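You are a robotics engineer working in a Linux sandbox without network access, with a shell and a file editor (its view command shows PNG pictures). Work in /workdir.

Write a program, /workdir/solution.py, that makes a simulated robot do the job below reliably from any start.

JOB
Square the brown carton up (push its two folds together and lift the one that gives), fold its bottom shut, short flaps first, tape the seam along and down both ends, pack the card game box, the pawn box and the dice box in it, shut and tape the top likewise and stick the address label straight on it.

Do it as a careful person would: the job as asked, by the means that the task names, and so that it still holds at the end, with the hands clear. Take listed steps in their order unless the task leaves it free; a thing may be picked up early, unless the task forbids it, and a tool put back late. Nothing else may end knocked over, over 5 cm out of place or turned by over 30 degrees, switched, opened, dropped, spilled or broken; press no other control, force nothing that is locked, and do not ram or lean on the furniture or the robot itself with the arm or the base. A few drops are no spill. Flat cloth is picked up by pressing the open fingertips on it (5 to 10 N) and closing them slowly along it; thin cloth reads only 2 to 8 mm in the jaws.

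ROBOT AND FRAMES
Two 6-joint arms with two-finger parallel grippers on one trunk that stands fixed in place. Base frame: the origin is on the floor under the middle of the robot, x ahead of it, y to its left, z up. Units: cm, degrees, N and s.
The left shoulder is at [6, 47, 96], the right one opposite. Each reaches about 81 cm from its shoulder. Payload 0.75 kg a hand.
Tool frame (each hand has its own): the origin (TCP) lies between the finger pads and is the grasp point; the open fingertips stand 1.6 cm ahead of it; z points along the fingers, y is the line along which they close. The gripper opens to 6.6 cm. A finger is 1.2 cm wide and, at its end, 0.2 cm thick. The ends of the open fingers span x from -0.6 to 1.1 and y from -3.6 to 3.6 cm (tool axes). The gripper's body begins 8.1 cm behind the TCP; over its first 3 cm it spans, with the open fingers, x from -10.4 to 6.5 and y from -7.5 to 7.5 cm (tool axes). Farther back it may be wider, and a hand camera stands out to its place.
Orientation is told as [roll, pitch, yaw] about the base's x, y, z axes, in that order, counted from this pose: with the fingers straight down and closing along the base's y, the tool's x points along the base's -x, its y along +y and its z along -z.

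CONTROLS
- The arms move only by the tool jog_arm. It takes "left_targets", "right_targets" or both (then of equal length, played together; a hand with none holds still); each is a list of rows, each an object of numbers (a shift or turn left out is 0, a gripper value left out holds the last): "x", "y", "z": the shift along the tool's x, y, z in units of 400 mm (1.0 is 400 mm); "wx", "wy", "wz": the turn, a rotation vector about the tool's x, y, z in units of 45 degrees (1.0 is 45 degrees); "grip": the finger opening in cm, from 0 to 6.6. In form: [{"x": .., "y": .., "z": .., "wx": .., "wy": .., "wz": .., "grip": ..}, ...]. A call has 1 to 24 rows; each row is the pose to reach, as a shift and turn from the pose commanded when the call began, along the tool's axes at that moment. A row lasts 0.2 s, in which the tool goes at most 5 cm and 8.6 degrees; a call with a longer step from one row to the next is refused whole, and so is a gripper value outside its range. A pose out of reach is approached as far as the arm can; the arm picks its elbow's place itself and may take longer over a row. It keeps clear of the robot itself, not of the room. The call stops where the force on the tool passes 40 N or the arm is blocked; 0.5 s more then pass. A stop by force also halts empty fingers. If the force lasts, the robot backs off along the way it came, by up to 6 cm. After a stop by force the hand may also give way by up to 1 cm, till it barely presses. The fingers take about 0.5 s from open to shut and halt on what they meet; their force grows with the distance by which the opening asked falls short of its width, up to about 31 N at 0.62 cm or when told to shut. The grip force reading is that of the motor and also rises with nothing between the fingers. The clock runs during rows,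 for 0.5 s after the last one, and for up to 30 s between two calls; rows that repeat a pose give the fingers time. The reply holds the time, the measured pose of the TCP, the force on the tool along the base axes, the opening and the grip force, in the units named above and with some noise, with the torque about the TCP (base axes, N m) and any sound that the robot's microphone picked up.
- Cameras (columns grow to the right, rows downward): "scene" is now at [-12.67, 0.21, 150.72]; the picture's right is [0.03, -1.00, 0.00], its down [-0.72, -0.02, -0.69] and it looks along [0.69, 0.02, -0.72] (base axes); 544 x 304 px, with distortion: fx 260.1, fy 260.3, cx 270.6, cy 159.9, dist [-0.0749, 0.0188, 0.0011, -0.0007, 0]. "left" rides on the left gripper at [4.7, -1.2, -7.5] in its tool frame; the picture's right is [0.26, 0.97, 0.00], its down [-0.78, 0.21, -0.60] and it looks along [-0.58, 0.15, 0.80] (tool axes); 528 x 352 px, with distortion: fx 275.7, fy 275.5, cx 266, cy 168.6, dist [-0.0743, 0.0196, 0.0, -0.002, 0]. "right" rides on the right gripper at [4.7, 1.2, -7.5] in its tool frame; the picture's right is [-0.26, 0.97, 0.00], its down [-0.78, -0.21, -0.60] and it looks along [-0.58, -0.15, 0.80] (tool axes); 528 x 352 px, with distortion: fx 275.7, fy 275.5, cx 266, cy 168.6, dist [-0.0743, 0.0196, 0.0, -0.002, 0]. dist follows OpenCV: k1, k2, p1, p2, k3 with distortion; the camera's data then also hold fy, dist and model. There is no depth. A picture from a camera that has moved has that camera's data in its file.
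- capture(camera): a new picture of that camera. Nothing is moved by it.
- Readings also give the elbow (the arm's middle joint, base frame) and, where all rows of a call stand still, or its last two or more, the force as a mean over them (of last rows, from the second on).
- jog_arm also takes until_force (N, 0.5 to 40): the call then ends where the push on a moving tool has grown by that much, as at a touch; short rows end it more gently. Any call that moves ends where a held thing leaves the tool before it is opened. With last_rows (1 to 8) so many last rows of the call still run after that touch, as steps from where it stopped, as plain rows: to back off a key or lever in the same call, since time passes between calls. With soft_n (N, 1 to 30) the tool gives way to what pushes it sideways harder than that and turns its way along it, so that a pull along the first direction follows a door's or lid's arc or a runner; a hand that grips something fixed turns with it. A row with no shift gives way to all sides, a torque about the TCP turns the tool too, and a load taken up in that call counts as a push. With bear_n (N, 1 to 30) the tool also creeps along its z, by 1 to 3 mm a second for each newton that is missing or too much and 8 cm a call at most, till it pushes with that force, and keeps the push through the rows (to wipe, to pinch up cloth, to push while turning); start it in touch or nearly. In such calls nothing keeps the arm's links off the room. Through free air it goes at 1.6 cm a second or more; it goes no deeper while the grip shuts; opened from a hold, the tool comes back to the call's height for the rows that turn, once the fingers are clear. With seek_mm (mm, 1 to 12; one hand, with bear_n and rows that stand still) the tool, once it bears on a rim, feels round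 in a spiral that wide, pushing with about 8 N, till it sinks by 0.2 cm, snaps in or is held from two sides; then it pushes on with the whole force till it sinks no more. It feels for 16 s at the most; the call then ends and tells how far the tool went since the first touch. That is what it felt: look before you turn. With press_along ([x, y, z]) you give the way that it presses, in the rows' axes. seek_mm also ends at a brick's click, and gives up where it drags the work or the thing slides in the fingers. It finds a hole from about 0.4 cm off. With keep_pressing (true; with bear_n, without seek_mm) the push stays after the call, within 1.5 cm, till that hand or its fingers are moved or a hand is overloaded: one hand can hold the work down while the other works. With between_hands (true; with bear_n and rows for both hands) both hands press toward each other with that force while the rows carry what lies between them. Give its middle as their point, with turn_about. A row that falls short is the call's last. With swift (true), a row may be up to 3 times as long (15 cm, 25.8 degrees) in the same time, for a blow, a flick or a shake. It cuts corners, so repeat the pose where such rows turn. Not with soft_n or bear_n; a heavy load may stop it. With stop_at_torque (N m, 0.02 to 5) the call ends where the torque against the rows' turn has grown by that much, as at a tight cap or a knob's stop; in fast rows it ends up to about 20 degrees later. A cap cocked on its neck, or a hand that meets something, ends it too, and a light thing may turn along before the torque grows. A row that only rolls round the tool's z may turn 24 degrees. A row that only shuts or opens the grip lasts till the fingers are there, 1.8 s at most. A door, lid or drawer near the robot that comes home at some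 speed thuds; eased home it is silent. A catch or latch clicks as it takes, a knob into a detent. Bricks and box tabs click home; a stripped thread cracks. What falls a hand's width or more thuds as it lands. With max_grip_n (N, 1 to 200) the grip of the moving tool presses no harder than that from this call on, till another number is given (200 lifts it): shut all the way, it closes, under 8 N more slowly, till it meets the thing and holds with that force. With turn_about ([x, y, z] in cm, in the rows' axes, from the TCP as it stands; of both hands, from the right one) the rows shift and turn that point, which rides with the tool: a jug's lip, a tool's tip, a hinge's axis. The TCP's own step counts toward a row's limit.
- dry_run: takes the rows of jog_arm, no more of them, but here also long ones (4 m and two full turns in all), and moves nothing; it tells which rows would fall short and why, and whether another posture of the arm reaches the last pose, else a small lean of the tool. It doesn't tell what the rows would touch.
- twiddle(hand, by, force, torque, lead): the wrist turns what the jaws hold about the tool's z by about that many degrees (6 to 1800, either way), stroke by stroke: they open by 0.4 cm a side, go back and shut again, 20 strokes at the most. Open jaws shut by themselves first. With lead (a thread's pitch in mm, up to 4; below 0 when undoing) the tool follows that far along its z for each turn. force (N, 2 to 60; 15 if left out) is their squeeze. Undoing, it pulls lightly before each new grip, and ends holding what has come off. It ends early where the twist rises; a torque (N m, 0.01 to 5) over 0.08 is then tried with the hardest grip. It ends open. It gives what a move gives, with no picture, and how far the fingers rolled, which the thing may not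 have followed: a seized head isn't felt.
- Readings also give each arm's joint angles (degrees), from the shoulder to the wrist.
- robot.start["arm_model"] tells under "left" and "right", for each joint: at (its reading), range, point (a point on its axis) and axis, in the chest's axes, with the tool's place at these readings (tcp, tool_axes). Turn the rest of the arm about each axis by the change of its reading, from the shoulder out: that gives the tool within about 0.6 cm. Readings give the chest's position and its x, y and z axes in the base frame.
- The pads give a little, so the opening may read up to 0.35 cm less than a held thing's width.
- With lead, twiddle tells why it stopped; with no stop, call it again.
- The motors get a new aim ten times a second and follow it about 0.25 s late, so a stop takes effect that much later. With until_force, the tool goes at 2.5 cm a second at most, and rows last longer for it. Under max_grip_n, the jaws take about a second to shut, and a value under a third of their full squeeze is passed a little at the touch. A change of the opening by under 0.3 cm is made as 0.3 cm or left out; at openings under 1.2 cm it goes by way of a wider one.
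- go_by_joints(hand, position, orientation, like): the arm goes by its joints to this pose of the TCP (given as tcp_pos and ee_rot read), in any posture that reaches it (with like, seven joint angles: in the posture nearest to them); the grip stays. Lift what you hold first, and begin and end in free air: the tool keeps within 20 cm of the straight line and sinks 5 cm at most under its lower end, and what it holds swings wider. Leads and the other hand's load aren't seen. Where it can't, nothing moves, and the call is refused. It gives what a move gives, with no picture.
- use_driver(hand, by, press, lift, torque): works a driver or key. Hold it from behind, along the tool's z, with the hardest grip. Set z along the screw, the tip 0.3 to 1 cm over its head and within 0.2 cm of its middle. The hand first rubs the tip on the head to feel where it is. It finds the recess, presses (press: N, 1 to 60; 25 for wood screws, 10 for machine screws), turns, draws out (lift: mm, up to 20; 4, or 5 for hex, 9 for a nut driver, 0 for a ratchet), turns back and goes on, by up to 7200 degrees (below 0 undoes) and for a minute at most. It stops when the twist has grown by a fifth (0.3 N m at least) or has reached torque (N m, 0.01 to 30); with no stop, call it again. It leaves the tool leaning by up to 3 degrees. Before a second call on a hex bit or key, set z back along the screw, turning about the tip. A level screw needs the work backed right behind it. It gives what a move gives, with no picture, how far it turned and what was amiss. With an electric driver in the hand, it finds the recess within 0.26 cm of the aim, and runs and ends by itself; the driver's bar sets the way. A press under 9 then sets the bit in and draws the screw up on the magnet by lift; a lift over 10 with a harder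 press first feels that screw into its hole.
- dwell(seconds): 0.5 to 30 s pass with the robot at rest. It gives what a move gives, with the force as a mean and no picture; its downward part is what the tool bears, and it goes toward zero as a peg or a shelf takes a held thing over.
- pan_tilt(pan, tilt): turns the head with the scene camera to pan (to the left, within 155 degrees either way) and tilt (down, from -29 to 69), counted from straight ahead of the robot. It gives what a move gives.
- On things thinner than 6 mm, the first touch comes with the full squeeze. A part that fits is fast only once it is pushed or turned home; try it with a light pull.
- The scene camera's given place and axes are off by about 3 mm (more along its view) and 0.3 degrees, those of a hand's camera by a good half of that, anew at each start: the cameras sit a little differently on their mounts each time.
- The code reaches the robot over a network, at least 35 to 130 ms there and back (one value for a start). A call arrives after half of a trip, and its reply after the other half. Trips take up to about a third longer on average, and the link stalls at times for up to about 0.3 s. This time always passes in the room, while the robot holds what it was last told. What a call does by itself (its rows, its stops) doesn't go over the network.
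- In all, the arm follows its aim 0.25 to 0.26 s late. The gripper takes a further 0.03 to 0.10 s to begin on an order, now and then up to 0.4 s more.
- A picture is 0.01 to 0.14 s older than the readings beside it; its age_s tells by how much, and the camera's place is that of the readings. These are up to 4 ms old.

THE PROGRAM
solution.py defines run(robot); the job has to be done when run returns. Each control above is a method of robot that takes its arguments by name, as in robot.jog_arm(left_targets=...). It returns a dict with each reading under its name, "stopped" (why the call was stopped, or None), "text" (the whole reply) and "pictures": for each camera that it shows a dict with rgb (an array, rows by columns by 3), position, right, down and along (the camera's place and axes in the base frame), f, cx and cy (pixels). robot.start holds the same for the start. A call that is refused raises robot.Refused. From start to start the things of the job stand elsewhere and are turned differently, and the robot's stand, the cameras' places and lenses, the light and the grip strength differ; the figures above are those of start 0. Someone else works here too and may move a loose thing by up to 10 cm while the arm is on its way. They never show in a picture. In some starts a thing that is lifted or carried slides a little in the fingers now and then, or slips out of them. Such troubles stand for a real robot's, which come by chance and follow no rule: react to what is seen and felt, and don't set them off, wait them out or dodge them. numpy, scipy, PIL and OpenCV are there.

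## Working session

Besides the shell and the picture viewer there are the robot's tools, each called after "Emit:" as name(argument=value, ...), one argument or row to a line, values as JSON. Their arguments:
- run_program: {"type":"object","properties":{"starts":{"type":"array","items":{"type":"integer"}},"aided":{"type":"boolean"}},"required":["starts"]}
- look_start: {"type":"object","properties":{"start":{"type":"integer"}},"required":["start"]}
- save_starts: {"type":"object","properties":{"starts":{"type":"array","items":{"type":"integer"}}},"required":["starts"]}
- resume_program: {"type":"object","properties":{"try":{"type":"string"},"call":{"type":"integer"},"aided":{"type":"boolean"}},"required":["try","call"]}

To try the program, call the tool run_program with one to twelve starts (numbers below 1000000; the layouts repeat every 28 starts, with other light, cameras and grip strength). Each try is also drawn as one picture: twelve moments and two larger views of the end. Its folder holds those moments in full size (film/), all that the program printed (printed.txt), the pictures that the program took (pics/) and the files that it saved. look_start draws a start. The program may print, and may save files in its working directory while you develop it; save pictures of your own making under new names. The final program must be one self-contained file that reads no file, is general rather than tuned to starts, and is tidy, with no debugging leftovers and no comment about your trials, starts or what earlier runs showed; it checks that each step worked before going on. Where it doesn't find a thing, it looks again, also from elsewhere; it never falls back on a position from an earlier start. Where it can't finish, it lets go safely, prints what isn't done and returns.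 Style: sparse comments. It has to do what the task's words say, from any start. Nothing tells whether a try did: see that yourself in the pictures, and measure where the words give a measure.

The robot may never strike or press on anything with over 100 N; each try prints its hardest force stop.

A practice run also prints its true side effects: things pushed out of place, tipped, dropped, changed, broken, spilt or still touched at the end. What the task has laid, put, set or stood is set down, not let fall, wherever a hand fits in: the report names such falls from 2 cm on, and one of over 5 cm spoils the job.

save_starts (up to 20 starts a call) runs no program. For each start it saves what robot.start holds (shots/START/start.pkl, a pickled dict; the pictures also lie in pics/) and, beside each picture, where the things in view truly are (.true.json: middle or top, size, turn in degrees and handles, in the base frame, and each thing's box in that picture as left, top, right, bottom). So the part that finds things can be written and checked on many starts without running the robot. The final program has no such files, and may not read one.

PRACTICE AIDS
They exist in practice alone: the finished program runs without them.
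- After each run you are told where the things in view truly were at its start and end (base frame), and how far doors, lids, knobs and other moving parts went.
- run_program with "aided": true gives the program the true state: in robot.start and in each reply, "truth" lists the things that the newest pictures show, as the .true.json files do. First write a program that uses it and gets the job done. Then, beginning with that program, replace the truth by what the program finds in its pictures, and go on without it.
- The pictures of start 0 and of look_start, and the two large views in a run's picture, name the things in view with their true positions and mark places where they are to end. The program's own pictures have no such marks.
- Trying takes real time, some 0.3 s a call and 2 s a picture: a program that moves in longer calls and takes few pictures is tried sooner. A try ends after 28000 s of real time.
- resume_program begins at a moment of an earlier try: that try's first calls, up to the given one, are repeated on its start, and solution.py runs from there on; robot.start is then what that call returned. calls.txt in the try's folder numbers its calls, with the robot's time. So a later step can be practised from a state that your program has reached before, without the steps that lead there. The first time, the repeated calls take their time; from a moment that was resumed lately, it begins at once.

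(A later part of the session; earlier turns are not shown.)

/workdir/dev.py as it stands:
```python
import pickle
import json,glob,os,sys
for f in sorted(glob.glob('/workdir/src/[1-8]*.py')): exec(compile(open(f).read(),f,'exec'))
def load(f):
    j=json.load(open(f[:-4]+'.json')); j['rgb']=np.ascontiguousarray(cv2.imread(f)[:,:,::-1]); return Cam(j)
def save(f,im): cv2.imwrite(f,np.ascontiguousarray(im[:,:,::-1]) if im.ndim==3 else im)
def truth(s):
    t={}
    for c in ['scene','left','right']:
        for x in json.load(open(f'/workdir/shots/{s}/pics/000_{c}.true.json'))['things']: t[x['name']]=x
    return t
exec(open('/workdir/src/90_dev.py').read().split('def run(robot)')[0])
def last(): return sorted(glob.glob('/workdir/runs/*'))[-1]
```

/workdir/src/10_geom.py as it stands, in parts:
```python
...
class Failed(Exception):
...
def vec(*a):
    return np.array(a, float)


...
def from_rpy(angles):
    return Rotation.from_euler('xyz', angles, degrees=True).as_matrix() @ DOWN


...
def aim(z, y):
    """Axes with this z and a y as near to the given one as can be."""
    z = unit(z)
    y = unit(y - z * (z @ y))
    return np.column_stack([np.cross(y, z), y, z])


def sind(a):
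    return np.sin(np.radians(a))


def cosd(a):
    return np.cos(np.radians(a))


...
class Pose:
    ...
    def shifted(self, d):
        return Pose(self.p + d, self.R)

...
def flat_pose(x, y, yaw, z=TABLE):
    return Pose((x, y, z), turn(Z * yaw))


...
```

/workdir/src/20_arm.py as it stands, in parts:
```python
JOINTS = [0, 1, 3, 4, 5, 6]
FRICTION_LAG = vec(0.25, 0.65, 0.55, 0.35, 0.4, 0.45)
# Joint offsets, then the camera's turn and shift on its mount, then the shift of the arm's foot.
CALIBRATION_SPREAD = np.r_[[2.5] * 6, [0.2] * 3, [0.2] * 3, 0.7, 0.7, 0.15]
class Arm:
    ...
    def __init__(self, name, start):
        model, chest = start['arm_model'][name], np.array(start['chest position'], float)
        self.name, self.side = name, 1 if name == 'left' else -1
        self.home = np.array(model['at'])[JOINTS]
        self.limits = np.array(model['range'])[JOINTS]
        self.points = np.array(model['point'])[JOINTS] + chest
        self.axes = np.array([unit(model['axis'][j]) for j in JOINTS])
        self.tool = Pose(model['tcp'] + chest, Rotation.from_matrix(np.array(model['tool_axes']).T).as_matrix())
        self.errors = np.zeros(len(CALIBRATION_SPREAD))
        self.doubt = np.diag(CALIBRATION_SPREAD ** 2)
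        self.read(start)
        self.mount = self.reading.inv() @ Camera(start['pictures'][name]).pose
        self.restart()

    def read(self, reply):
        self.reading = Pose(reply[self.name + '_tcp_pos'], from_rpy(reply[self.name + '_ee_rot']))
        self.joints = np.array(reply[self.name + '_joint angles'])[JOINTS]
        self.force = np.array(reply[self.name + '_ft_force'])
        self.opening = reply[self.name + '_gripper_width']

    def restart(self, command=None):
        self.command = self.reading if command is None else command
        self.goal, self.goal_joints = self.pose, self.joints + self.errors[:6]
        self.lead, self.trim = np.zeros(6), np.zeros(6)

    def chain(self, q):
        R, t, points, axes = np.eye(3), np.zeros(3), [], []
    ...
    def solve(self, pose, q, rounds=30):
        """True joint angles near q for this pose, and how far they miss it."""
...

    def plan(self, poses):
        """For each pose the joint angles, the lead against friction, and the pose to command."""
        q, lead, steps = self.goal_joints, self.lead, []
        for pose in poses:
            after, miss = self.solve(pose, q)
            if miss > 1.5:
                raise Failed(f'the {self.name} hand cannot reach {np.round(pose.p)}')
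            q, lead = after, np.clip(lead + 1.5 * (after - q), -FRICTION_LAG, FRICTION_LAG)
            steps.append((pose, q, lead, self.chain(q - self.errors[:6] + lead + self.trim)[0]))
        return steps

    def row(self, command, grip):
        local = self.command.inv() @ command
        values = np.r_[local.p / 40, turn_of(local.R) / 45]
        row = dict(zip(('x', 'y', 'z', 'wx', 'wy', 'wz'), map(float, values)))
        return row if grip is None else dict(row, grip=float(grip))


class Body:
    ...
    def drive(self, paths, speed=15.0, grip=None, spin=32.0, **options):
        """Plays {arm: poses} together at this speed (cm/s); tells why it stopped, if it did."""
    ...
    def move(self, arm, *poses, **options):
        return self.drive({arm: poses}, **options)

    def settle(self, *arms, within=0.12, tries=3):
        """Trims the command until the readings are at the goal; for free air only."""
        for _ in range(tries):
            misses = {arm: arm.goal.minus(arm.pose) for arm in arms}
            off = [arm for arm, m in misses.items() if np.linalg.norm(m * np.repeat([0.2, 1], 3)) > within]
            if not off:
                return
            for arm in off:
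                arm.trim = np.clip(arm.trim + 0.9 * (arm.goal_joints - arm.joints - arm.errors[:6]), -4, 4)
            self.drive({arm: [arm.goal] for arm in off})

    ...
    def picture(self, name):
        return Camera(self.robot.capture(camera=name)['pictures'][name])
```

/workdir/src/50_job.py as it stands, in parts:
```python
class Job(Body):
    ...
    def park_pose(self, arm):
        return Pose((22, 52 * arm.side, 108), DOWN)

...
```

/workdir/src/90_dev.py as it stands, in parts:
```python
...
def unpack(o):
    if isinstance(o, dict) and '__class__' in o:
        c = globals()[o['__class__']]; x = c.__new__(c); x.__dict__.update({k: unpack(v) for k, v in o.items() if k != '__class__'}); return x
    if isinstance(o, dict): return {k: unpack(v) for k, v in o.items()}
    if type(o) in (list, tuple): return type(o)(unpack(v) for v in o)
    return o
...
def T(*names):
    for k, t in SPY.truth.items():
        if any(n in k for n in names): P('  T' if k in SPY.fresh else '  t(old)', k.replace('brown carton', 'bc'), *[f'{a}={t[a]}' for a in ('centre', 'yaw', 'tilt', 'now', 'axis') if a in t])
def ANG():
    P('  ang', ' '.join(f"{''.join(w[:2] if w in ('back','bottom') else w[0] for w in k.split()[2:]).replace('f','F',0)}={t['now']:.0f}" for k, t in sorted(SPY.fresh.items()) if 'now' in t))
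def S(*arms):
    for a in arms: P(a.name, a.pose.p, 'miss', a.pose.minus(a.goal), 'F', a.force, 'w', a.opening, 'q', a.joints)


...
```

View /workdir/start0/pics/000_scene.png

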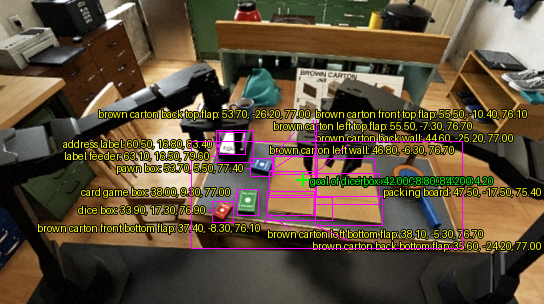

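```bash
cd /workdir && sed -i 's/return Cam(j)/return Camera(j)/' dev.py && cat > tmp/fr.py <<'E'
exec(open('dev.py').read())
d=pickle.load(open('runs/010_start0/dev.pkl','rb'))
for e in d['log']:
    n=e['n']
    if n<15 or n not in d['snaps']: continue
    j=unpack(pickle.loads(d['snaps'][n]))
    out=[]
    for nm in ('left','right'):
        a=j[nm]
        qc,_=a.solve(a.command.shifted(a.errors[12:]),a.joints,100)
        out.append(np.r_[qc-a.joints])
    print(n,round(e['clock'],1),np.round(out[0],2),np.round(out[1],2), np.round(j['left'].joints,1), j['left'].force)
E
python3 tmp/fr.py
```

```text
15 23.1 [-0.32 -0.93 -0.37 -0.13  0.55 -0.59] [-0.49 -0.59  0.28  0.07 -0.11 -0.59] [ 18.6 -20.3 114.3  -3.9  87.2  17.6] [ 3.5 -1.6  1.9]
16 23.8 [ 0.02 -0.28 -0.94  0.03  0.06  0.05] [-0.05 -0.04 -0.28  0.22 -0.6   0.15] [ 18.5 -20.3 114.3  -3.7  87.3  17.4] [-1.9 -0.7 -1.5]
17 24.6 [ 0.12 -0.57 -1.04  0.23  0.25  0.25] [-0.25 -0.35 -0.57  0.42 -0.3  -0.44] [ 18.7 -20.3 114.1  -3.6  87.4  17.5] [-0.6  1.1 -2.8]
18 25.3 [ 0.12 -0.77 -1.04  0.33  0.15  0.15] [ 0.05 -0.64 -0.77  0.22 -0.11 -0.15] [ 19.  -20.4 113.8  -3.4  87.8  17.9] [-0.2  0.1 -2.5]
19 26.0 [ 0.22 -0.77 -1.04  0.03  0.15  0.25] [ 0.05 -0.54 -0.87  0.12 -0.01 -0.05] [ 19.2 -20.7 113.5  -2.8  88.1  18.1] [-0.2 -0.3 -2.2]
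20 26.8 [ 0.02 -0.97 -0.64  0.33 -0.25  0.25] [ 0.15 -0.74 -0.87  0.02  0.19  0.15] [ 19.7 -20.8 112.8  -2.8  88.8  18.4] [ 1.  -0.7 -2.5]
21 27.5 [ 0.12 -0.87 -0.84  0.03  0.05  0.35] [ 0.25 -0.74 -0.87  0.02  0.19  0.15] [ 19.9 -21.2 112.7  -2.2  88.8  18.6] [-0.1 -0.3 -3.6]
22 28.3 [ 0.22 -0.97 -0.94  0.03  0.25  0.05] [ 0.35 -1.04 -0.67  0.12  0.09  0.35] [ 20.3 -21.6 112.3  -1.7  89.1  19.4] [ 0.6  0.  -3. ]
23 29.1 [-0.08 -0.68 -0.63 -0.17  0.06 -0.24] [ 0.15 -0.65 -0.27 -0.07 -0.    0.25] [ 20.3 -21.6 112.3  -1.8  89.   19.4] [ 1.7 -1.7  0.4]
24 29.9 [ 0.12 -0.27 -0.34 -0.37  0.15 -0.14] [ 0.15 -0.34 -0.17 -0.17  0.09  0.25] [ 19.8 -21.7 112.3  -1.9  88.6  19. ] [ 1.4 -0.6  2.1]
25 30.6 [ 0.02  0.03 -0.14 -0.27  0.05 -0.25] [ 0.15 -0.04 -0.17  0.03 -0.01  0.25] [ 19.6 -21.7 112.4  -2.3  88.4  18.8] [ 1.2 -0.4  1.7]
26 31.5 [-0.08 -0.07  0.06 -0.17 -0.05  0.05] [ 0.25  0.06 -0.17 -0.17 -0.01  0.35] [ 19.4 -21.3 112.5  -2.7  88.2  18.2] [1.  0.3 2. ]
27 32.2 [-0.28 -0.07 -0.04 -0.07 -0.05 -0.15] [-0.05 -0.14 -0.07 -0.08 -0.2   0.05] [ 19.3 -21.  112.9  -3.1  87.9  18.1] [ 0.5 -0.8  1.6]
28 33.0 [-0.38 -0.17  0.06 -0.17 -0.15 -0.34] [-0.25 -0.04  0.03 -0.18 -0.2  -0.25] [ 18.9 -20.4 113.3  -3.5  87.5  17.8] [-0.2 -1.1  1.6]
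29 33.7 [-0.18  0.03 -0.04 -0.17 -0.15 -0.25] [-0.05 -0.04 -0.07 -0.18 -0.1  -0.15] [ 18.2 -20.1 113.9  -4.   87.   17.2] [0.3 1.2 3.1]
30 34.5 [-0.28  0.33 -0.44 -0.27 -0.05 -0.45] [ 0.35  0.06 -0.07 -0.37 -0.21  0.55] [ 17.3 -19.4 115.3  -4.9  85.9  16.4] [-0.2 -0.1  1.2]
31 35.3 [ 0.42 -0.97 -0.84  0.13 -0.05  0.45] [ 0.35 -0.84 -0.77  0.02 -0.01  0.45] [ 19.6 -21.1 112.7  -2.3  88.9  18.5] [ 0.5 -0.6 -2.3]
32 36.1 [ 0.22 -0.07  0.06 -0.07 -0.15  0.15] [-0.35  0.06 -0.07  0.02 -0.21 -0.44] [ 18.3 -20.5 113.3  -3.6  87.5  17.3] [ 0.3 -1.   1.8]
33 36.9 [ 0.12  0.23 -0.34 -0.07  0.15  0.25] [-0.55 -0.05 -0.27  0.02 -0.   -0.44] [ 16.9 -19.3 115.2  -5.1  85.7  15.7] [ 0.3 -0.5  3.7]
34 37.7 [ 0.42 -0.47 -0.84  0.23  0.15  0.55] [-0.05 -0.66 -0.77  0.22  0.21  0.05] [ 17.1 -19.1 115.2  -4.9  86.2  15.9] [-0.4  0.6 -1.5]
35 38.4 [ 0.32 -0.67 -1.14  0.13  0.25  0.25] [ 0.05 -0.74 -1.07  0.22  0.49  0.25] [ 17.7 -19.4 115.   -4.3  86.6  16.7] [-0.9 -0.4 -2.3]
36 39.2 [ 0.12 -0.67 -1.14  0.33  0.15  0.25] [-0.15 -1.04 -0.97  0.22  0.39 -0.35] [ 18.4 -19.9 114.5  -4.   87.2  17.2] [-0.2  0.4 -3.4]
37 39.9 [ 0.12 -0.67 -1.14  0.33  0.15  0.25] [-0.15 -1.04 -0.97  0.22  0.39 -0.35] [ 18.4 -19.9 114.5  -4.   87.2  17.2] [ 0.5  0.6 -3.1]
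38 42.0 [ 0.12 -0.67 -1.14  0.33  0.15  0.25] [-0.15 -1.04 -0.97  0.22  0.39 -0.35] [ 18.4 -19.9 114.5  -4.   87.2  17.2] [ 0.6 -0.2 -3.6]
39 45.4 [-0.34 -0.54 -0.81  0.86  0.17 -0.86] [ 0.23 -0.56 -0.53  0.32 -0.    0.11] [39.2 33.1 80.2 37.7 49.3 15.6] [-4.3  3.9  0.6]
40 46.2 [-0.29 -1.29 -0.06  0.21  0.37 -0.01] [-0.02 -1.29  0.11  0.07 -0.14 -0.14] [38.9 33.2 80.  38.  49.5 15.2] [ 2.3 -1.3  0. ]
41 46.9 [ 0.01 -1.59 -0.36  0.51  0.27 -0.31] [ 0.18 -1.59 -0.19  0.27 -0.34  0.06] [38.9 33.2 80.  38.  49.9 15.8] [ 0.5  0.2 -2.2]
42 47.9 [ 0.01 -1.89 -0.46  0.71 -0.13 -0.31] [ 0.18 -1.89 -0.19  0.27 -0.24  0.06] [39.2 33.2 79.8 38.1 50.6 16.1] [-0.8  1.2 -2.7]
43 48.6 [ 0.01 -2.19 -0.56  0.51 -0.03 -0.31] [-0.02 -2.09 -0.39  0.17 -0.14 -0.14] [39.5 33.2 79.6 38.6 50.8 16.4] [-0.6  0.4 -2.6]
44 49.3 [-0.09 -2.09 -0.66  0.71  0.17 -0.41] [-0.02 -2.19 -0.19  0.37 -0.24 -0.14] [39.9 32.8 79.4 38.7 50.9 16.8] [ 0.4 -0.3 -3. ]
45 50.1 [ 0.11 -2.09 -0.86  0.11  0.27  0.19] [ 0.08 -1.89 -0.49  0.27 -0.14  0.06] [40.  32.5 79.3 39.6 51.1 16.5] [ 0.3  0.6 -2.5]
46 50.9 [ 0.11 -2.29 -0.36  0.61 -0.33 -0.31] [ 0.08 -1.89 -0.69  0.27 -0.04  0.06] [40.5 32.2 78.3 39.6 52.2 17.5] [ 0.7 -1.1 -3.1]
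47 51.7 [-0.19 -1.89 -0.06  0.21 -0.23 -0.11] [-0.12 -1.49 -0.39 -0.13 -0.04  0.06] [40.5 32.1 78.3 39.7 51.8 17. ] [ 4.9 -4.1 -0.8]
48 52.4 [-0.19 -1.59 -0.16  0.31 -0.13 -0.31] [-0.22 -1.19 -0.09 -0.03 -0.34  0.06] [40.2 32.1 78.7 39.3 51.4 16.9] [ 5.6 -4.3 -0.7]
49 53.2 [ 0.01 -1.29 -0.36 -0.09 -0.13  0.09] [ 0.07 -0.91 -0.27 -0.33 -0.14  0.26] [39.7 32.1 79.2 39.4 51.1 16.2] [ 4.7 -3.8  0.4]
50 53.9 [-0.09 -0.99 -0.66 -0.19 -0.03  0.19] [-0.02 -0.6   0.01 -0.03 -0.44  0.06] [39.5 32.1 79.8 39.2 50.7 15.8] [ 4.6 -2.9 -0.6]
51 54.7 [-0.19 -0.69 -0.46  0.11 -0.23 -0.11] [ 0.08 -0.29  0.01  0.07 -0.34  0.06] [39.3 32.1 79.9 38.6 50.6 15.8] [0.2 0.5 0.3]
52 55.4 [ 0.01 -0.2  -0.36 -0.28 -0.23  0.09] [ 0.08 -0.19  0.01 -0.13 -0.24  0.06] [38.6 32.1 80.3 38.5 50.1 15.1] [ 1.9 -0.8  1.3]
53 56.2 [ 0.01 -0.5  -0.25 -0.28 -0.04  0.19] [-0.12 -0.09 -0.29 -0.03  0.06 -0.14] [38.1 32.9 80.7 38.  49.4 14.5] [ 1.3 -1.4  1. ]
54 56.9 [-0.09 -0.19 -0.16  0.21 -0.23 -0.5 ] [ 0.08 -0.29  0.01 -0.23 -0.24  0.16] [37.2 33.6 81.6 36.5 48.6 14.2] [ 1.4 -0.4  0.9]
```

```bash
cd /workdir && cat > tmp/fr.py <<'E'
exec(open('dev.py').read())
def tau(a,q):
    tool,pts,ax=a.chain(q)
    el=pts[2]; wr=tool@vec(0,0,-20); sh=pts[1]
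    ms=[(0.8,(sh+el)/2+ (el-sh)*0.15,1),(0.75,(el+wr)/2,2),(0.8,tool@vec(0,0,-11),5)]
    return np.array([sum(m*ax[j]@np.cross(p-pts[j],-Z) for m,p,l in ms if l>=j) for j in range(6)])/100
for r in ('009_start0','010_start0'):
  d=pickle.load(open(f'runs/{r}/dev.pkl','rb'))
  for e in d['log']:
    n=e['n']
    if n not in d['snaps'] or e['call'] not in('jog_arm','go_by_joints') or (r[:3]=='010' and n not in (15,21,29,45,53,54)): continue
    j=unpack(pickle.loads(d['snaps'][n]))
    out=[]
    for nm in ('left','right'):
        a=j[nm]
        qc,_=a.solve(a.command.shifted(a.errors[12:]),a.joints,100)
        qr,_=a.solve(a.reading.shifted(a.errors[12:]),a.joints,100)
        print(n,nm[0],np.round(qc-qr,2),np.round(qr-a.joints,2),np.round(tau(a,a.joints),2), np.round(a.lead,1))
E
python3 tmp/fr.py | head -70
```

```text
1 l [ 0.08 -0.96  0.15 -0.16 -0.19  0.18] [-0.04 -0.08  0.09 -0.02 -0.07  0.02] [ 0.    0.27  0.35 -0.   -0.    0.  ] [0. 0. 0. 0. 0. 0.]
1 r [0. 0. 0. 0. 0. 0.] [-0.03 -0.03  0.04 -0.01 -0.    0.01] [ 0.    0.58  0.35 -0.   -0.    0.  ] [0. 0. 0. 0. 0. 0.]
2 l [ 0.11 -0.96  0.09 -0.19 -0.23  0.3 ] [-0.07  0.02  0.05  0.01 -0.04 -0.1 ] [ 0.    0.27  0.35 -0.   -0.    0.  ] [0. 0. 0. 0. 0. 0.]
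2 r [-0.25 -0.96 -0.    0.07 -0.24 -0.24] [ 0.01  0.02  0.02  0.04 -0.09 -0.05] [ 0.    0.27  0.35  0.   -0.   -0.  ] [0. 0. 0. 0. 0. 0.]
3 l [-0.88 -0.59 -0.04  0.12  0.35 -1.06] [-0.01  0.01  0.1   0.01 -0.1   0.03] [ 0.    0.08  0.35  0.   -0.    0.  ] [-0.2 -0.6  0.6 -0.   0.4 -0.4]
3 r [-0.63 -0.11 -0.49  0.    0.39 -0.73] [-0.04 -0.08  0.03  0.04 -0.   -0.1 ] [ 0.    0.08  0.35  0.   -0.   -0.  ] [-0.2 -0.6  0.6 -0.   0.4 -0.4]
6 l [-0.18  0.14 -1.14  0.38  0.16  0.02] [-0.    0.09 -0.01 -0.02  0.03  0.05] [ 0.    0.6   0.33 -0.02 -0.02  0.  ] [ 0.2  0.6 -0.6  0.4  0.4  0.4]
6 r [-0.03 -0.17 -0.88  0.19  0.26 -0.06] [-0.04 -0.02 -0.03 -0.01  0.03  0.02] [ 0.    0.57  0.32 -0.   -0.03 -0.  ] [ 0.2  0.6 -0.6  0.4  0.4  0.4]
9 l [ 0.02 -0.48 -0.56 -0.32 -0.45  0.03] [-0.07  0.07 -0.05  0.01 -0.02 -0.03] [ 0.    0.72  0.34  0.   -0.01  0.  ] [ 0.2  0.6 -0.5 -0.4 -0.4 -0.4]
9 r [ 0.16 -0.12 -0.96  0.28  0.47 -0.07] [ 0.04 -0.05  0.03 -0.05  0.03 -0.05] [ 0.    0.73  0.32 -0.01 -0.03 -0.  ] [ 0.2  0.6 -0.6  0.4  0.4 -0.4]
12 l [ 0.21 -1.6   0.24 -0.35 -0.39  0.54] [-0.04 -0.06  0.07 -0.01  0.   -0.03] [ 0.    0.56  0.36 -0.    0.03 -0.  ] [ 0.2 -0.6  0.6 -0.4 -0.4  0.4]
12 r [ 0.28 -0.28 -1.   -0.28  0.35  0.28] [-0.04  0.06 -0.   -0.02 -0.04 -0.04] [ 0.    0.6   0.35  0.01  0.01 -0.  ] [ 0.2  0.6 -0.6 -0.4  0.4  0.4]
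15 l [-0.43 -0.68 -0.85 -0.06  0.95 -0.67] [-0.03  0.02  0.04  0.05  0.02 -0.05] [ 0.    0.31  0.35  0.   -0.    0.  ] [-0.2 -0.6 -0.1 -0.4  0.4 -0.4]
15 r [-0.36 -1.04 -0.47 -0.14  0.13 -0.66] [0.05 0.   0.02 0.02 0.   0.05] [ 0.    0.28  0.35  0.   -0.   -0.  ] [-0.2 -0.6  0.2 -0.4  0.4 -0.4]
17 l [ 0.11 -0.47 -0.57  0.74 -0.26 -0.65] [ 0.01  0.11 -0.07  0.02  0.06 -0.  ] [ 0.    0.85  0.33 -0.03  0.   -0.  ] [ 0.2  0.6 -0.6  0.4  0.4 -0.4]
17 r [-0.17  0.03 -0.78  0.61 -0.3  -0.41] [-0.02  0.01 -0.06 -0.06  0.03 -0.03] [ 0.    0.54  0.28 -0.02 -0.   -0.  ] [-0.2  0.6 -0.5  0.4 -0.4 -0.4]
18 l [ 0.11  0.1  -0.25  0.53 -0.43 -0.8 ] [ 0.01  0.07 -0.12 -0.07  0.07  0.1 ] [ 0.    0.87  0.31 -0.03 -0.   -0.  ] [ 0.2  0.6  0.4  0.4 -0.4 -0.4]
18 r [-0.11 -0.14  0.36  0.68 -0.49 -0.54] [ 0.03  0.03 -0.06  0.08  0.04 -0.04] [ 0.    0.58  0.22 -0.02 -0.01 -0.  ] [-0.2  0.6  0.6  0.4 -0.4 -0.4]
19 l [-0.02 -0.37 -1.    0.13 -0.1   0.02] [ 0.01  0.01 -0.03 -0.05 -0.03  0.03] [ 0.    0.87  0.31 -0.03 -0.   -0.  ] [ 0.2  0.6  0.4  0.4 -0.4 -0.4]
19 r [-0.01 -0.93  0.02  0.08 -0.21 -0.24] [ 0.07  0.02 -0.03 -0.03  0.02  0.01] [ 0.    0.58  0.22 -0.02 -0.01 -0.  ] [-0.2  0.6  0.6  0.4 -0.4 -0.4]
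20 l [-0.12 -0.94 -0.82 -0.11 -0.04  0.05] [-0.02  0.06 -0.07  0.04  0.02 -0.03] [ 0.    0.87  0.31 -0.03 -0.   -0.  ] [ 0.2  0.6  0.4  0.4 -0.4 -0.4]
20 r [ 0.03 -1.38 -0.36 -0.3   0.13  0.14] [ 0.08  0.02  0.03  0.05 -0.09  0.05] [ 0.    0.58  0.23 -0.02 -0.01 -0.  ] [-0.2  0.6  0.6  0.4 -0.4 -0.4]
21 l [-0.18 -1.47 -0.69 -0.08  0.02  0.2 ] [ 0.03  0.07 -0.15 -0.14  0.08  0.05] [ 0.    0.87  0.31 -0.03 -0.   -0.  ] [ 0.2  0.6  0.4  0.4 -0.4 -0.4]
21 r [ 0.11 -1.6  -0.62 -0.01  0.25 -0.09] [ 0.06  0.03 -0.03  0.02  0.02  0.09] [ 0.    0.58  0.23 -0.02 -0.01 -0.  ] [-0.2  0.6  0.6  0.4 -0.4 -0.4]
24 l [ 0.07 -0.47 -0.77 -0.12  0.08  0.26] [ 0.06 -0.   -0.04  0.04 -0.12  0.09] [ 0.    0.89  0.32 -0.03  0.   -0.  ] [ 0.2  0.6 -0.6 -0.4 -0.2  0.4]
24 r [ 0.36 -0.48 -0.69 -0.15 -0.01  0.68] [ 0.02  0.04 -0.02  0.07 -0.1  -0.1 ] [ 0.    0.59  0.23 -0.02 -0.   -0.  ] [ 0.2  0.6 -0.6  0.2 -0.4  0.4]
25 l [ 0.09 -0.52 -0.67 -0.09 -0.03  0.31] [ 0.04  0.05 -0.04  0.   -0.02  0.04] [ 0.    0.89  0.32 -0.03  0.   -0.  ] [ 0.2  0.6 -0.6 -0.4 -0.2  0.4]
25 r [ 0.38 -0.61 -0.46 -0.37 -0.23  0.45] [-0.01  0.05 -0.03  0.01 -0.04 -0.07] [ 0.    0.6   0.24 -0.02 -0.   -0.  ] [ 0.2  0.6 -0.6  0.1 -0.4  0.4]
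27 l [ 0.09 -0.52 -0.67 -0.09 -0.03  0.31] [ 0.04  0.05 -0.04  0.   -0.02  0.04] [ 0.    0.89  0.32 -0.03  0.   -0.  ] [ 0.2  0.6 -0.6 -0.4 -0.2  0.4]
27 r [-0.07 -1.98  0.63  0.62 -0.11 -0.54] [ 0.04  0.04 -0.   -0.04  0.03  0.06] [ 0.    0.59  0.24 -0.02 -0.01 -0.  ] [-0.2 -0.6  0.4  0.4  0.4 -0.4]
28 l [ 0.09 -0.52 -0.67 -0.09 -0.03  0.31] [ 0.04  0.05 -0.04  0.   -0.02  0.04] [ 0.    0.89  0.32 -0.03  0.   -0.  ] [ 0.2  0.6 -0.6 -0.4 -0.2  0.4]
28 r [-0.18 -1.83  0.08  0.27  0.36  0.03] [ 0.04 -0.02  0.06  0.05 -0.03 -0.08] [ 0.    0.58  0.24 -0.02 -0.01 -0.  ] [-0.2 -0.6  0.6  0.4  0.4 -0.4]
31 l [ 0.09 -0.52 -0.67 -0.09 -0.03  0.31] [ 0.04  0.05 -0.04  0.   -0.02  0.04] [ 0.    0.89  0.32 -0.03  0.   -0.  ] [ 0.2  0.6 -0.6 -0.4 -0.2  0.4]
31 r [-0.16 -1.72 -0.19  0.    0.56  0.31] [-0.02  0.02 -0.01 -0.04  0.    0.03] [ 0.    0.57  0.24 -0.03 -0.02 -0.  ] [-0.2 -0.6  0.6  0.4  0.4 -0.4]
32 l [ 0.09 -0.52 -0.67 -0.09 -0.03  0.31] [ 0.04  0.05 -0.04  0.   -0.02  0.04] [ 0.    0.89  0.32 -0.03  0.   -0.  ] [ 0.2  0.6 -0.6 -0.4 -0.2  0.4]
32 r [-0.08 -1.55 -0.04  0.64  0.07 -0.15] [-0.01  0.05  0.07 -0.01  0.05 -0.13] [ 0.    0.56  0.25 -0.04 -0.03 -0.  ] [-0.2 -0.6  0.6  0.4  0.4 -0.4]
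35 l [ 0.09 -0.52 -0.67 -0.09 -0.03  0.31] [ 0.04  0.05 -0.04  0.   -0.02  0.04] [ 0.    0.89  0.32 -0.03  0.   -0.  ] [ 0.2  0.6 -0.6 -0.4 -0.2  0.4]
35 r [ 0.28 -1.69 -0.58  0.11 -0.25  0.06] [-0.01  0.05  0.05  0.   -0.06  0.04] [ 0.    0.56  0.28 -0.04 -0.02 -0.  ] [ 0.2 -0.6 -0.6 -0.4 -0.4  0.4]
36 l [ 0.09 -0.52 -0.67 -0.09 -0.03  0.31] [ 0.04  0.05 -0.04  0.   -0.02  0.04] [ 0.    0.89  0.32 -0.03  0.   -0.  ] [ 0.2  0.6 -0.6 -0.4 -0.2  0.4]
36 r [ 0.1  -0.97 -0.63  0.15 -0.07 -0.16] [-0.03 -0.08  0.01 -0.06  0.02  0.02] [ 0.    0.59  0.3  -0.04 -0.01 -0.  ] [ 0.2 -0.3 -0.6 -0.4 -0.4  0.4]
37 l [ 0.09 -0.52 -0.67 -0.09 -0.03  0.31] [ 0.04  0.05 -0.04  0.   -0.02  0.04] [ 0.    0.89  0.32 -0.03  0.   -0.  ] [ 0.2  0.6 -0.6 -0.4 -0.2  0.4]
37 r [ 0.08 -0.3  -0.7   0.02 -0.06  0.07] [-0.02  0.03  0.01 -0.05  0.02  0.07] [ 0.    0.62  0.31 -0.04 -0.01 -0.  ] [ 0.2  0.6 -0.6 -0.4 -0.4  0.4]
40 l [ 0.09 -0.52 -0.67 -0.09 -0.03  0.31] [ 0.04  0.05 -0.04  0.   -0.02  0.04] [ 0.    0.89  0.32 -0.03  0.   -0.  ] [ 0.2  0.6 -0.6 -0.4 -0.2  0.4]
40 r [-0.26 -1.55 -0.7   0.06  0.16 -0.34] [-0.02  0.04 -0.03 -0.02  0.01  0.01] [ 0.    0.51  0.33 -0.05 -0.01 -0.  ] [-0.2 -0.6  0.1 -0.4  0.4 -0.4]
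15 l [-0.28 -0.94 -0.33 -0.09  0.55 -0.54] [-0.04  0.01 -0.04 -0.03  0.01 -0.05] [ 0.    0.25  0.35  0.   -0.    0.  ] [-0.2 -0.6  0.6 -0.4  0.4 -0.4]
15 r [-0.53 -0.66  0.29  0.06 -0.12 -0.67] [ 0.04  0.07 -0.01  0.01  0.02  0.08] [ 0.    0.19  0.34  0.   -0.   -0.  ] [-0.2 -0.6  0.6 -0.4  0.4 -0.4]
21 l [ 0.16 -0.81 -0.89  0.06  0.09  0.37] [-0.04 -0.06  0.05 -0.03 -0.03 -0.02] [ 0.    0.24  0.35  0.   -0.    0.  ] [-0.2 -0.6  0.6 -0.4  0.4 -0.4]
21 r [ 0.19 -0.7  -0.86  0.    0.2   0.14] [ 0.06 -0.04 -0.01  0.02 -0.    0.01] [ 0.    0.19  0.35 -0.   -0.   -0.  ] [-0.2 -0.6  0.6 -0.4  0.4 -0.4]
29 l [-0.14  0.04 -0.09 -0.11 -0.07 -0.23] [-0.04 -0.01  0.05 -0.06 -0.08 -0.01] [ 0.    0.25  0.35  0.   -0.    0.  ] [-0.2 -0.6  0.6 -0.4  0.4 -0.4]
29 r [-0.04 -0.07 -0.1  -0.26 -0.01 -0.15] [-0.01  0.03  0.03  0.09 -0.09  0.01] [ 0.    0.2   0.34  0.   -0.   -0.  ] [-0.2 -0.6  0.6 -0.4  0.4 -0.4]
45 l [ 0.13 -2.13 -0.88  0.09  0.3   0.29] [-0.02  0.04  0.02  0.02 -0.04 -0.1 ] [ 0.    0.79  0.35 -0.03  0.01 -0.  ] [ 0.2  0.6 -0.6  0.4 -0.4 -0.4]
45 r [ 0.06 -1.9  -0.53  0.32 -0.08  0.09] [ 0.02  0.    0.03 -0.05 -0.06 -0.03] [ 0.    0.69  0.33 -0.01  0.   -0.  ] [ 0.2  0.6 -0.6  0.4 -0.1  0.4]
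53 l [ 0.   -0.5  -0.29 -0.3  -0.    0.19] [ 0.01  0.    0.04  0.01 -0.03  0.  ] [ 0.    0.79  0.35 -0.03  0.01 -0.  ] [ 0.2  0.6 -0.6  0.4 -0.4 -0.4]
53 r [-0.13 -0.15 -0.33 -0.    0.18 -0.09] [ 0.    0.05  0.04 -0.03 -0.13 -0.05] [ 0.    0.68  0.32 -0.01  0.   -0.  ] [ 0.2  0.6 -0.6  0.4 -0.1  0.4]
54 l [-0.05 -0.17 -0.19  0.14 -0.26 -0.41] [-0.04 -0.02  0.03  0.07  0.03 -0.09] [ 0.    0.79  0.34 -0.03  0.01 -0.  ] [ 0.2  0.6 -0.6  0.4 -0.4 -0.4]
54 r [ 0.06 -0.34  0.05 -0.25 -0.24  0.21] [ 0.01  0.05 -0.05  0.03 -0.   -0.05] [ 0.    0.69  0.32 -0.01 -0.   -0.  ] [ 0.2  0.6 -0.6  0.4 -0.1  0.4]
```

```bash
cd /workdir && python3 - <<'E'
s=open('src/20_arm.py').read()
s=s.replace('''FRICTION_LAG = vec(0.25, 0.65, 0.55, 0.35, 0.4, 0.45)
''','''# Degrees by which a joint trails: by friction alone, and per kg m of load by friction and by giving way.
LAG = vec(0.17, 0.27, 0.25, 0.22, 0.18, 0.28)
LOAD_LAG = vec(0.0, 0.8, 0.7, 2.0, 1.0, 1.0)
SAG = vec(3.0, 1.35, 1.35, 4.0, 3.0, 4.0)
''')
s=s.replace('''        self.doubt = np.diag(CALIBRATION_SPREAD ** 2)
''','''        self.doubt = np.diag(CALIBRATION_SPREAD ** 2)
        self.load = (0.0, np.zeros(3))
        self.trim = np.zeros(6)
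''')
s=s.replace('''        self.lead, self.trim = np.zeros(6), np.zeros(6)

''','''        self.lead = np.zeros(6)

''')
a=s.index('    def plan(self'); b=s.index('    def row(self')
s=s[:a]+'''    def torques(self, q):
        """What the weight of the arm and its load puts on each joint (kg m)."""
        tool, points, axes = self.chain(q)
        masses = ((0.8, 0.35 * points[1] + 0.65 * points[2], 2), (0.75, (points[2] + tool @ (-20 * Z)) / 2, 3),
                  (0.8, tool @ (-11 * Z), 6), (self.load[0], tool @ self.load[1], 6))
        return sum(mass * np.cross(axes, at - points)[:, 2] * (np.arange(6) < joints) for mass, at, joints in masses) / -100

    def plan(self, poses):
        """For each pose the joint angles, the side from which friction is taken up, and the pose to command."""
        q, lead, steps = self.goal_joints, self.lead, []
        for pose in poses:
            after, miss = self.solve(pose, q)
            if miss > 1.5:
                raise Failed(f'the {self.name} hand cannot reach {np.round(pose.p)}')
            torques = self.torques(after)
            q, lead = after, np.clip(lead + 6 * (after - q), -1, 1)
            ahead = lead * (LAG + LOAD_LAG * np.abs(torques)) - SAG * torques + self.trim
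            steps.append((pose, q, lead, self.chain(q - self.errors[:6] + ahead)[0]))
        return steps

'''+s[b:]
s=s.replace('''                arm.trim = np.clip(arm.trim + 0.9 * (arm.goal_joints - arm.joints - arm.errors[:6]), -4, 4)
''','''                miss = arm.goal_joints - arm.joints - arm.errors[:6]
                miss[np.abs(miss) < 0.12] = 0
                arm.trim = np.clip(arm.trim + 0.7 * miss * (np.abs(arm.lead) == 1), -1.5, 1.5)
                arm.lead = np.where(miss == 0, arm.lead, np.sign(miss))
''')
s=s.replace("within=0.12, tries=3","within=0.2, tries=2")
open('src/20_arm.py','w').write(s)
E
cat > exp/a.py <<'E'
def tip(p, R, at=(0, 0, 1.6)):
    return Pose(np.array(p) - R @ np.array(at, float), R)
def experiment(j):
    L, R = j.left, j.right
    for a in (L, R): a.load = (0.0, np.zeros(3)); a.lead *= 0
    j.drive({L: [j.park_pose(L).shifted(vec(10, -15, 0))], R: [j.park_pose(R).shifted(vec(10, 10, 0))]}); S(L, R)
    j.picture('scene')
    C = flat_pose(46.4 + .39, -9.3 + .15, j.board.yaw)
    RL = aim(vec(0, -sind(40), -cosd(40)), X)
    low = (0, -3.3, 1.6)
    def fork(th, tilt, deep, dz=0):
        return C @ tip((-1.5, -11 - 16 * cosd(th) + deep, 0.1 + 16 * (sind(th) - sind(2)) + dz), from_rpy((tilt, 0, 0)), low)
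    stop = C @ tip((-1.5, 11.3, 0.5), RL)
    j.drive({L: [stop.shifted(vec(0, 1, 8))], R: [fork(2, 20, -1.2, 8)]}, grip={L: 2.0, R: 6.6}); S(L, R)
    j.drive({L: [stop.shifted(vec(0, 1, 1))], R: [fork(2, 20, -1.2, 1)]}, speed=8); S(L, R); j.settle(L, R); S(L, R)
    j.picture('left'); j.picture('right')
    j.drive({L: [stop.shifted(vec(0, 1, 0)), stop], R: [fork(2, 20, -1.2), fork(2, 20, 0)]}, speed=3); S(L, R); ANG()
    j.move(R, fork(2, 20, 0.8), speed=3); S(L, R); ANG(); j.picture('right')
    for th, tilt, deep in ((6, 23, 0.9), (12, 28, 1.0), (20, 35, 1.2), (35, 45, 1.5), (50, 45, 2), (70, 45, 2), (88, 45, 0.5)):
        j.move(R, fork(th, tilt, deep, -th / 20), speed=5); S(R); ANG(); T('wall')
        if th in (12, 35, 88): j.picture('right'); j.picture('scene')
    j.move(R, R.goal.shifted(vec(0, -4, 6)), R.goal.shifted(vec(0, -14, 8)), speed=5); ANG()
    j.robot.dwell(seconds=2); ANG(); j.picture('scene')
E
./mk exp/a.py 007_start0 14
```

```text
(no output)
```

Emit:
resume_program(
  try="runs/007_start0",
  call=14,
  aided=true,
)

```text
start 0: the program ran to its end; ended at 49 s after 27 calls; force stops 0; side effects: parcel board is still touched; picture: runs/011_start0/film.png
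truly, at the start (base frame, cm): card game box middle [38.0, 9.3, 77.0], turned -94.0 degrees; brown carton inside top [42.0, -8.8, 84.2], turned -97.0 degrees; pawn box middle [53.7, 5.5, 77.4], turned -16.0 degrees; dice box middle [33.9, 17.3, 76.9], turned -115.0 degrees; address label middle [60.5, 16.8, 83.4], turned -97.0 degrees; brown carton front bottom flap middle [37.4, -8.3, 76.1], turned to 0.0 degrees (shut 90.0, open 0.0); brown carton left bottom flap middle [38.1, -5.3, 76.7], turned to 0.0 degrees (shut 90.0, open 0.0); brown carton back bottom flap middle [35.6, -24.2, 77.0], turned to 0.0 degrees (shut 90.0, open 0.0); brown carton left wall middle [46.8, -6.3, 76.7], turned to 2.0 degrees (shut 90.0, open 0.0); brown carton back wall middle [44.6, -25.2, 77.0], turned to 178.0 degrees (shut 90.0, open 0.0); packing board middle [47.5, -17.5, 75.4], turned -97.0 degrees; label feeder middle [63.1, 16.5, 79.6], turned -97.0 degrees; brown carton left top flap middle [55.5, -7.3, 76.7], turned to 0.0 degrees (shut 90.0, open 0.0); brown carton front top flap middle [55.5, -10.4, 76.1], turned to 0.0 degrees (shut 90.0, open 0.0); brown carton back top flap middle [53.7, -26.2, 77.0], turned to 0.0 degrees (shut 90.0, open 0.0)
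truly, at the end (base frame, cm): brown carton middle [46.9, -9.0, 76.1], turned -95.0 degrees; card game box middle [38.0, 9.3, 77.0], turned -94.0 degrees; brown carton inside top [42.4, -8.6, 84.2], turned -95.0 degrees; pawn box middle [54.1, 6.8, 77.4], turned -7.0 degrees; dice box middle [33.9, 17.3, 76.9], turned -115.0 degrees; address label middle [60.5, 16.8, 83.4], turned -97.0 degrees; brown carton left wall middle [47.1, -6.0, 76.7], turned to 2.0 degrees (shut 90.0, open 0.0); brown carton left bottom flap middle [38.4, -5.3, 76.7], turned to 0.3 degrees (shut 90.0, open 0.0); brown carton left top flap middle [55.8, -6.8, 76.7], turned to 0.3 degrees (shut 90.0, open 0.0); brown carton front bottom flap middle [37.8, -8.2, 76.1], turned to -0.0 degrees (shut 90.0, open 0.0); brown carton front top flap middle [56.0, -9.8, 76.1], turned to -0.0 degrees (shut 90.0, open 0.0); packing board middle [47.5, -17.5, 75.4], turned -97.0 degrees; label feeder middle [63.1, 16.5, 79.6], turned -97.0 degrees; brown carton right wall middle [45.2, -28.0, 76.4], turned to 2.0 degrees (shut 90.0, open 0.0); brown carton back wall middle [45.5, -24.9, 77.0], turned to 178.0 degrees (shut 90.0, open 0.0); brown carton right bottom flap middle [36.5, -27.2, 76.3], turned to -0.1 degrees (shut 90.0, open 0.0)
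truly, parts that move: brown carton front bottom flap turns from 90 (shut) to 0 (open) degrees: 0 at the start, 0 to 0 on the way, -0 at the end; brown carton left bottom flap turns from 90 (shut) to 0 (open) degrees: 0 at the start, 0 to 0.3 on the way, 0.3 at the end; brown carton back bottom flap turns from 90 (shut) to 0 (open) degrees: 0 at the start, 0 to 0.5 on the way, 0.5 at the end; brown carton left wall turns from 90 (shut) to 0 (open) degrees: 2 at the start, 2 to 2 on the way, 2 at the end; brown carton back wall turns from 90 (shut) to 0 (open) degrees: 178 at the start, 178 to 178 on the way, 178 at the end; brown carton left top flap turns from 90 (shut) to 0 (open) degrees: 0 at the start, 0 to 0.3 on the way, 0.3 at the end; brown carton front top flap turns from 90 (shut) to 0 (open) degrees: 0 at the start, 0 to 0 on the way, -0 at the end; brown carton back top flap turns from 90 (shut) to 0 (open) degrees: 0 at the start, 0 to 0.5 on the way, 0.5 at the end
```

```bash
cd /workdir && ./lg | cut -c1-220 && ./see 3 1 12
```

```text
runs/011_start0
[15] left [ 32.14  36.94 108.1 ] miss [-0.14 -0.7   0.04  0.14 -0.06  0.1 ] F [ 2.6 -1.5  1.2] w 6.59 q [ 23.3 -15.2 102.7  -3.8  92.   22.3]
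[15] right [ 32.02 -41.97 108.04] miss [-0.02  0.1   0.07  0.02  0.03  0.04] F [-0.1  1.1 -2.1] w 6.59 q [ 10.8 -17.6 104.5  -0.2  94.6   8.6]
[17] left [46.6   4.26 85.51] miss [ 0.2   0.02 -0.17 -0.08 -0.01 -0.11] F [-5.9  3.5  0.3] w 2.04 q [ 37.3  42.9  73.1  41.2  51.9 -85. ]
[17] right [ 42.42 -34.53  86.68] miss [-0.1   0.12  0.18 -0.01 -0.07  0.05] F [-3.5 -0.9  0.9] w 6.59 q [  9.   13.  114.9  25.3  51.1  -3.2]
[18] left [46.5   4.23 78.4 ] miss [ 0.09  0.06 -0.13 -0.18 -0.04 -0.22] F [-0.6  0.8  2. ] w 2.04 q [ 37.4  50.3  74.   46.7  46.2 -93.1]
[18] right [ 42.42 -34.54  79.57] miss [-0.1   0.23 -0.04 -0.01 -0.08 -0.06] F [ 0.5 -0.6  1.9] w 6.59 q [  9.   22.5 117.6  31.2  40.4 -11.2]
[20] left [46.58  4.47 78.33] miss [ 0.43  0.35  0.21 -0.1   0.2  -0.3 ] F [-3.8  3.7  1. ] w 2.04 q [ 37.2  50.3  74.   46.3  46.3 -92.5]
[20] right [ 42.42 -34.54  79.57] miss [-0.09  0.24 -0.04 -0.01 -0.08 -0.06] F [ 0.6 -0.6  2.1] w 6.59 q [  9.   22.5 117.6  31.3  40.3 -11.2]
[23] left [47.25  3.86 77.77] miss [ 0.18 -0.07  0.47  0.56  0.59  0.15] F [-5.1  6.5  5.4] w 2.03 q [ 37.4  52.3  71.4  46.2  46.2 -92.1]
[23] right [ 42.67 -33.87  78.56] miss [-0.17  0.35 -1.25  0.12 -0.61 -0.07] F [-3.7 -3.9  7.4] w 6.59 q [ 10.   24.4 117.1  32.3  38.6 -10.4]
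[23]   ang babof=0 batf=0 baw=178 fbof=0 lbof=0 ltf=0 lw=2 rbof=-0 rtf=-0
[24] left [47.22  3.83 77.78] miss [ 0.17 -0.15  0.43  0.53  0.56  0.16] F [-3.5  4.8  4.6] w 2.04 q [ 37.4  52.3  71.4  46.2  46.2 -92.1]
[24] right [ 42.64 -32.78  78.6 ] miss [-0.04  0.33 -0.65 -0.01 -0.31 -0.04] F [-4.5 -2.4  4.8] w 6.59 q [ 11.6  24.6 116.5  32.3  38.5  -9.3]
[24]   ang babof=0 batf=0 baw=178 fbof=0 lbof=0 ltf=0 lw=2 rbof=-0 rtf=-0
[26] right [ 42.72 -32.66  79.38] miss [-0.25  0.29 -0.26  0.07 -0.22 -0.19] F [ 4.9 -0.2 -5.1] w 6.59 q [ 10.4  23.8 116.9  36.3  39.8 -13.8]
[26]   ang babof=0 batf=0 baw=178 fbof=0 lbof=0 ltf=0 lw=2
[26]   T bc back wall centre=[44.8, -24.5, 77.4] now=178.0 axis=[-0.99, 0.12, 0.0]
[26]   T bc left wall centre=[47.0, -5.6, 76.8] now=2.0 axis=[-0.99, 0.12, 0.0]
[26]   t(old) bc right wall centre=[44.3, -28.2, 76.4] now=2.0 axis=[-0.99, 0.11, 0.0]
[27] right [ 42.78 -32.8   80.89] miss [-0.42 -0.04 -0.36  0.11 -0.48 -0.24] F [ 2.4 -1.8 -4.7] w 6.59 q [  7.8  22.  118.   42.8  42.4 -20.9]
[27]   ang babof=0 batf=0 baw=178 fbof=0 lbof=0 ltf=0 lw=2
[27]   T bc back wall centre=[44.8, -24.5, 78.3] now=178.0 axis=[-0.99, 0.11, 0.0]
[27]   T bc left wall centre=[47.0, -5.6, 77.1] now=2.0 axis=[-0.99, 0.11, 0.0]
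[27]   t(old) bc right wall centre=[44.3, -28.2, 76.4] now=2.0 axis=[-0.99, 0.11, 0.0]
[30] right [ 42.91 -33.02  82.68] miss [-0.79 -0.25 -0.91  0.2  -1.14 -0.44] F [ 3.2 -5.2 -2.8] w 6.59 q [  4.5  20.4 119.   50.7  46.5 -29. ]
[30]   ang babof=0 batf=0 baw=178 fbof=0 lbof=0 ltf=0 lw=2 rbof=-0 rtf=-0 rw=2
[30]   T bc back wall centre=[44.9, -24.3, 79.4] now=178.0 axis=[-0.99, 0.11, 0.0]
[30]   T bc left wall centre=[47.0, -5.5, 77.4] now=2.0 axis=[-0.99, 0.11, 0.0]
[30]   T bc right wall centre=[44.6, -27.4, 79.0] now=2.0 axis=[-0.99, 0.11, 0.0]
[31] right [ 43.06 -30.7   86.06] miss [-0.3  -0.12 -0.56  0.17 -0.45 -0.27] F [ 3.8 -0.6 -1.9] w 6.59 q [  3.7  18.7 119.1  61.   53.4 -35.5]
[31]   ang babof=0 batf=0 baw=178 fbof=0 lbof=0 ltf=0 lw=2 rbof=-0 rtf=-0 rw=2
[31]   T bc back wall centre=[45.0, -23.6, 82.7] now=178.0 axis=[-0.99, 0.12, 0.0]
[31]   T bc left wall centre=[47.2, -5.2, 78.4] now=2.0 axis=[-0.99, 0.12, 0.0]
[31]   T bc right wall centre=[44.7, -26.7, 82.7] now=2.0 axis=[-0.99, 0.12, 0.0]
[34] right [ 43.39 -27.1   88.35] miss [-0.22  0.03 -0.21  0.12 -0.15 -0.31] F [ 0.4 -1.8 -3. ] w 6.59 q [  9.3  16.8 116.2  60.   52.7 -27.8]
[34]   ang babof=0 batf=0 baw=178 fbof=0 lbof=0 ltf=0 lw=2 rbof=-0 rtf=-0 rw=2
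[34]   T bc back wall centre=[45.1, -22.7, 85.7] now=178.0 axis=[-0.99, 0.12, 0.0]
[34]   T bc left wall centre=[47.2, -5.0, 79.3] now=2.0 axis=[-0.99, 0.12, 0.0]
[34]   T bc right wall centre=[44.7, -25.8, 86.1] now=2.0 axis=[-0.99, 0.12, 0.0]
[35] right [ 44.67 -23.83  90.07] miss [-0.76 -0.26 -1.96  0.86 -1.66 -0.37] F [-3.  -8.6  2.8] w 6.59 q [ 14.3  16.6 111.8  58.5  50.1 -19.3]
[35]   ang babof=0 batf=0 baw=178 fbof=0 lbof=0 ltf=0 lw=2 rbof=-0 rtf=-0 rw=2
[35]   T bc back wall centre=[45.7, -21.6, 88.2] now=178.0 axis=[-1.0, 0.1, 0.0]
[35]   T bc left wall centre=[47.4, -4.6, 80.0] now=2.0 axis=[-1.0, 0.1, 0.0]
[35]   T bc right wall centre=[45.4, -24.7, 88.9] now=2.0 axis=[-1.0, 0.1, 0.0]
[36] right [ 46.42 -22.58  90.46] miss [-0.86 -1.75 -3.68  2.23 -3.81 -0.04] F [ -6.5 -19.5   9.6] w 6.59 q [ 15.9  18.1 108.5  58.3  47.8 -16.7]
[36]   ang babof=0 batf=0 baw=178 fbof=0 lbof=0 ltf=0 lw=2 rbof=-0 rtf=-0 rw=2
[36]   T bc back wall centre=[47.1, -20.3, 88.5] now=178.0 axis=[-1.0, 0.09, 0.0]
[36]   T bc left wall centre=[48.6, -3.3, 80.1] now=2.0 axis=[-1.0, 0.09, 0.0]
[36]   T bc right wall centre=[46.8, -23.3, 89.2] now=2.0 axis=[-1.0, 0.09, 0.0]
[39]   ang babof=0 batf=0 baw=178 fbof=-0 lbof=0 ltf=0 lw=2
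[40]   ang babof=0 batf=0 baw=178 fbof=-0 lbof=0 ltf=0 lw=2
[41] real time 67.63
```

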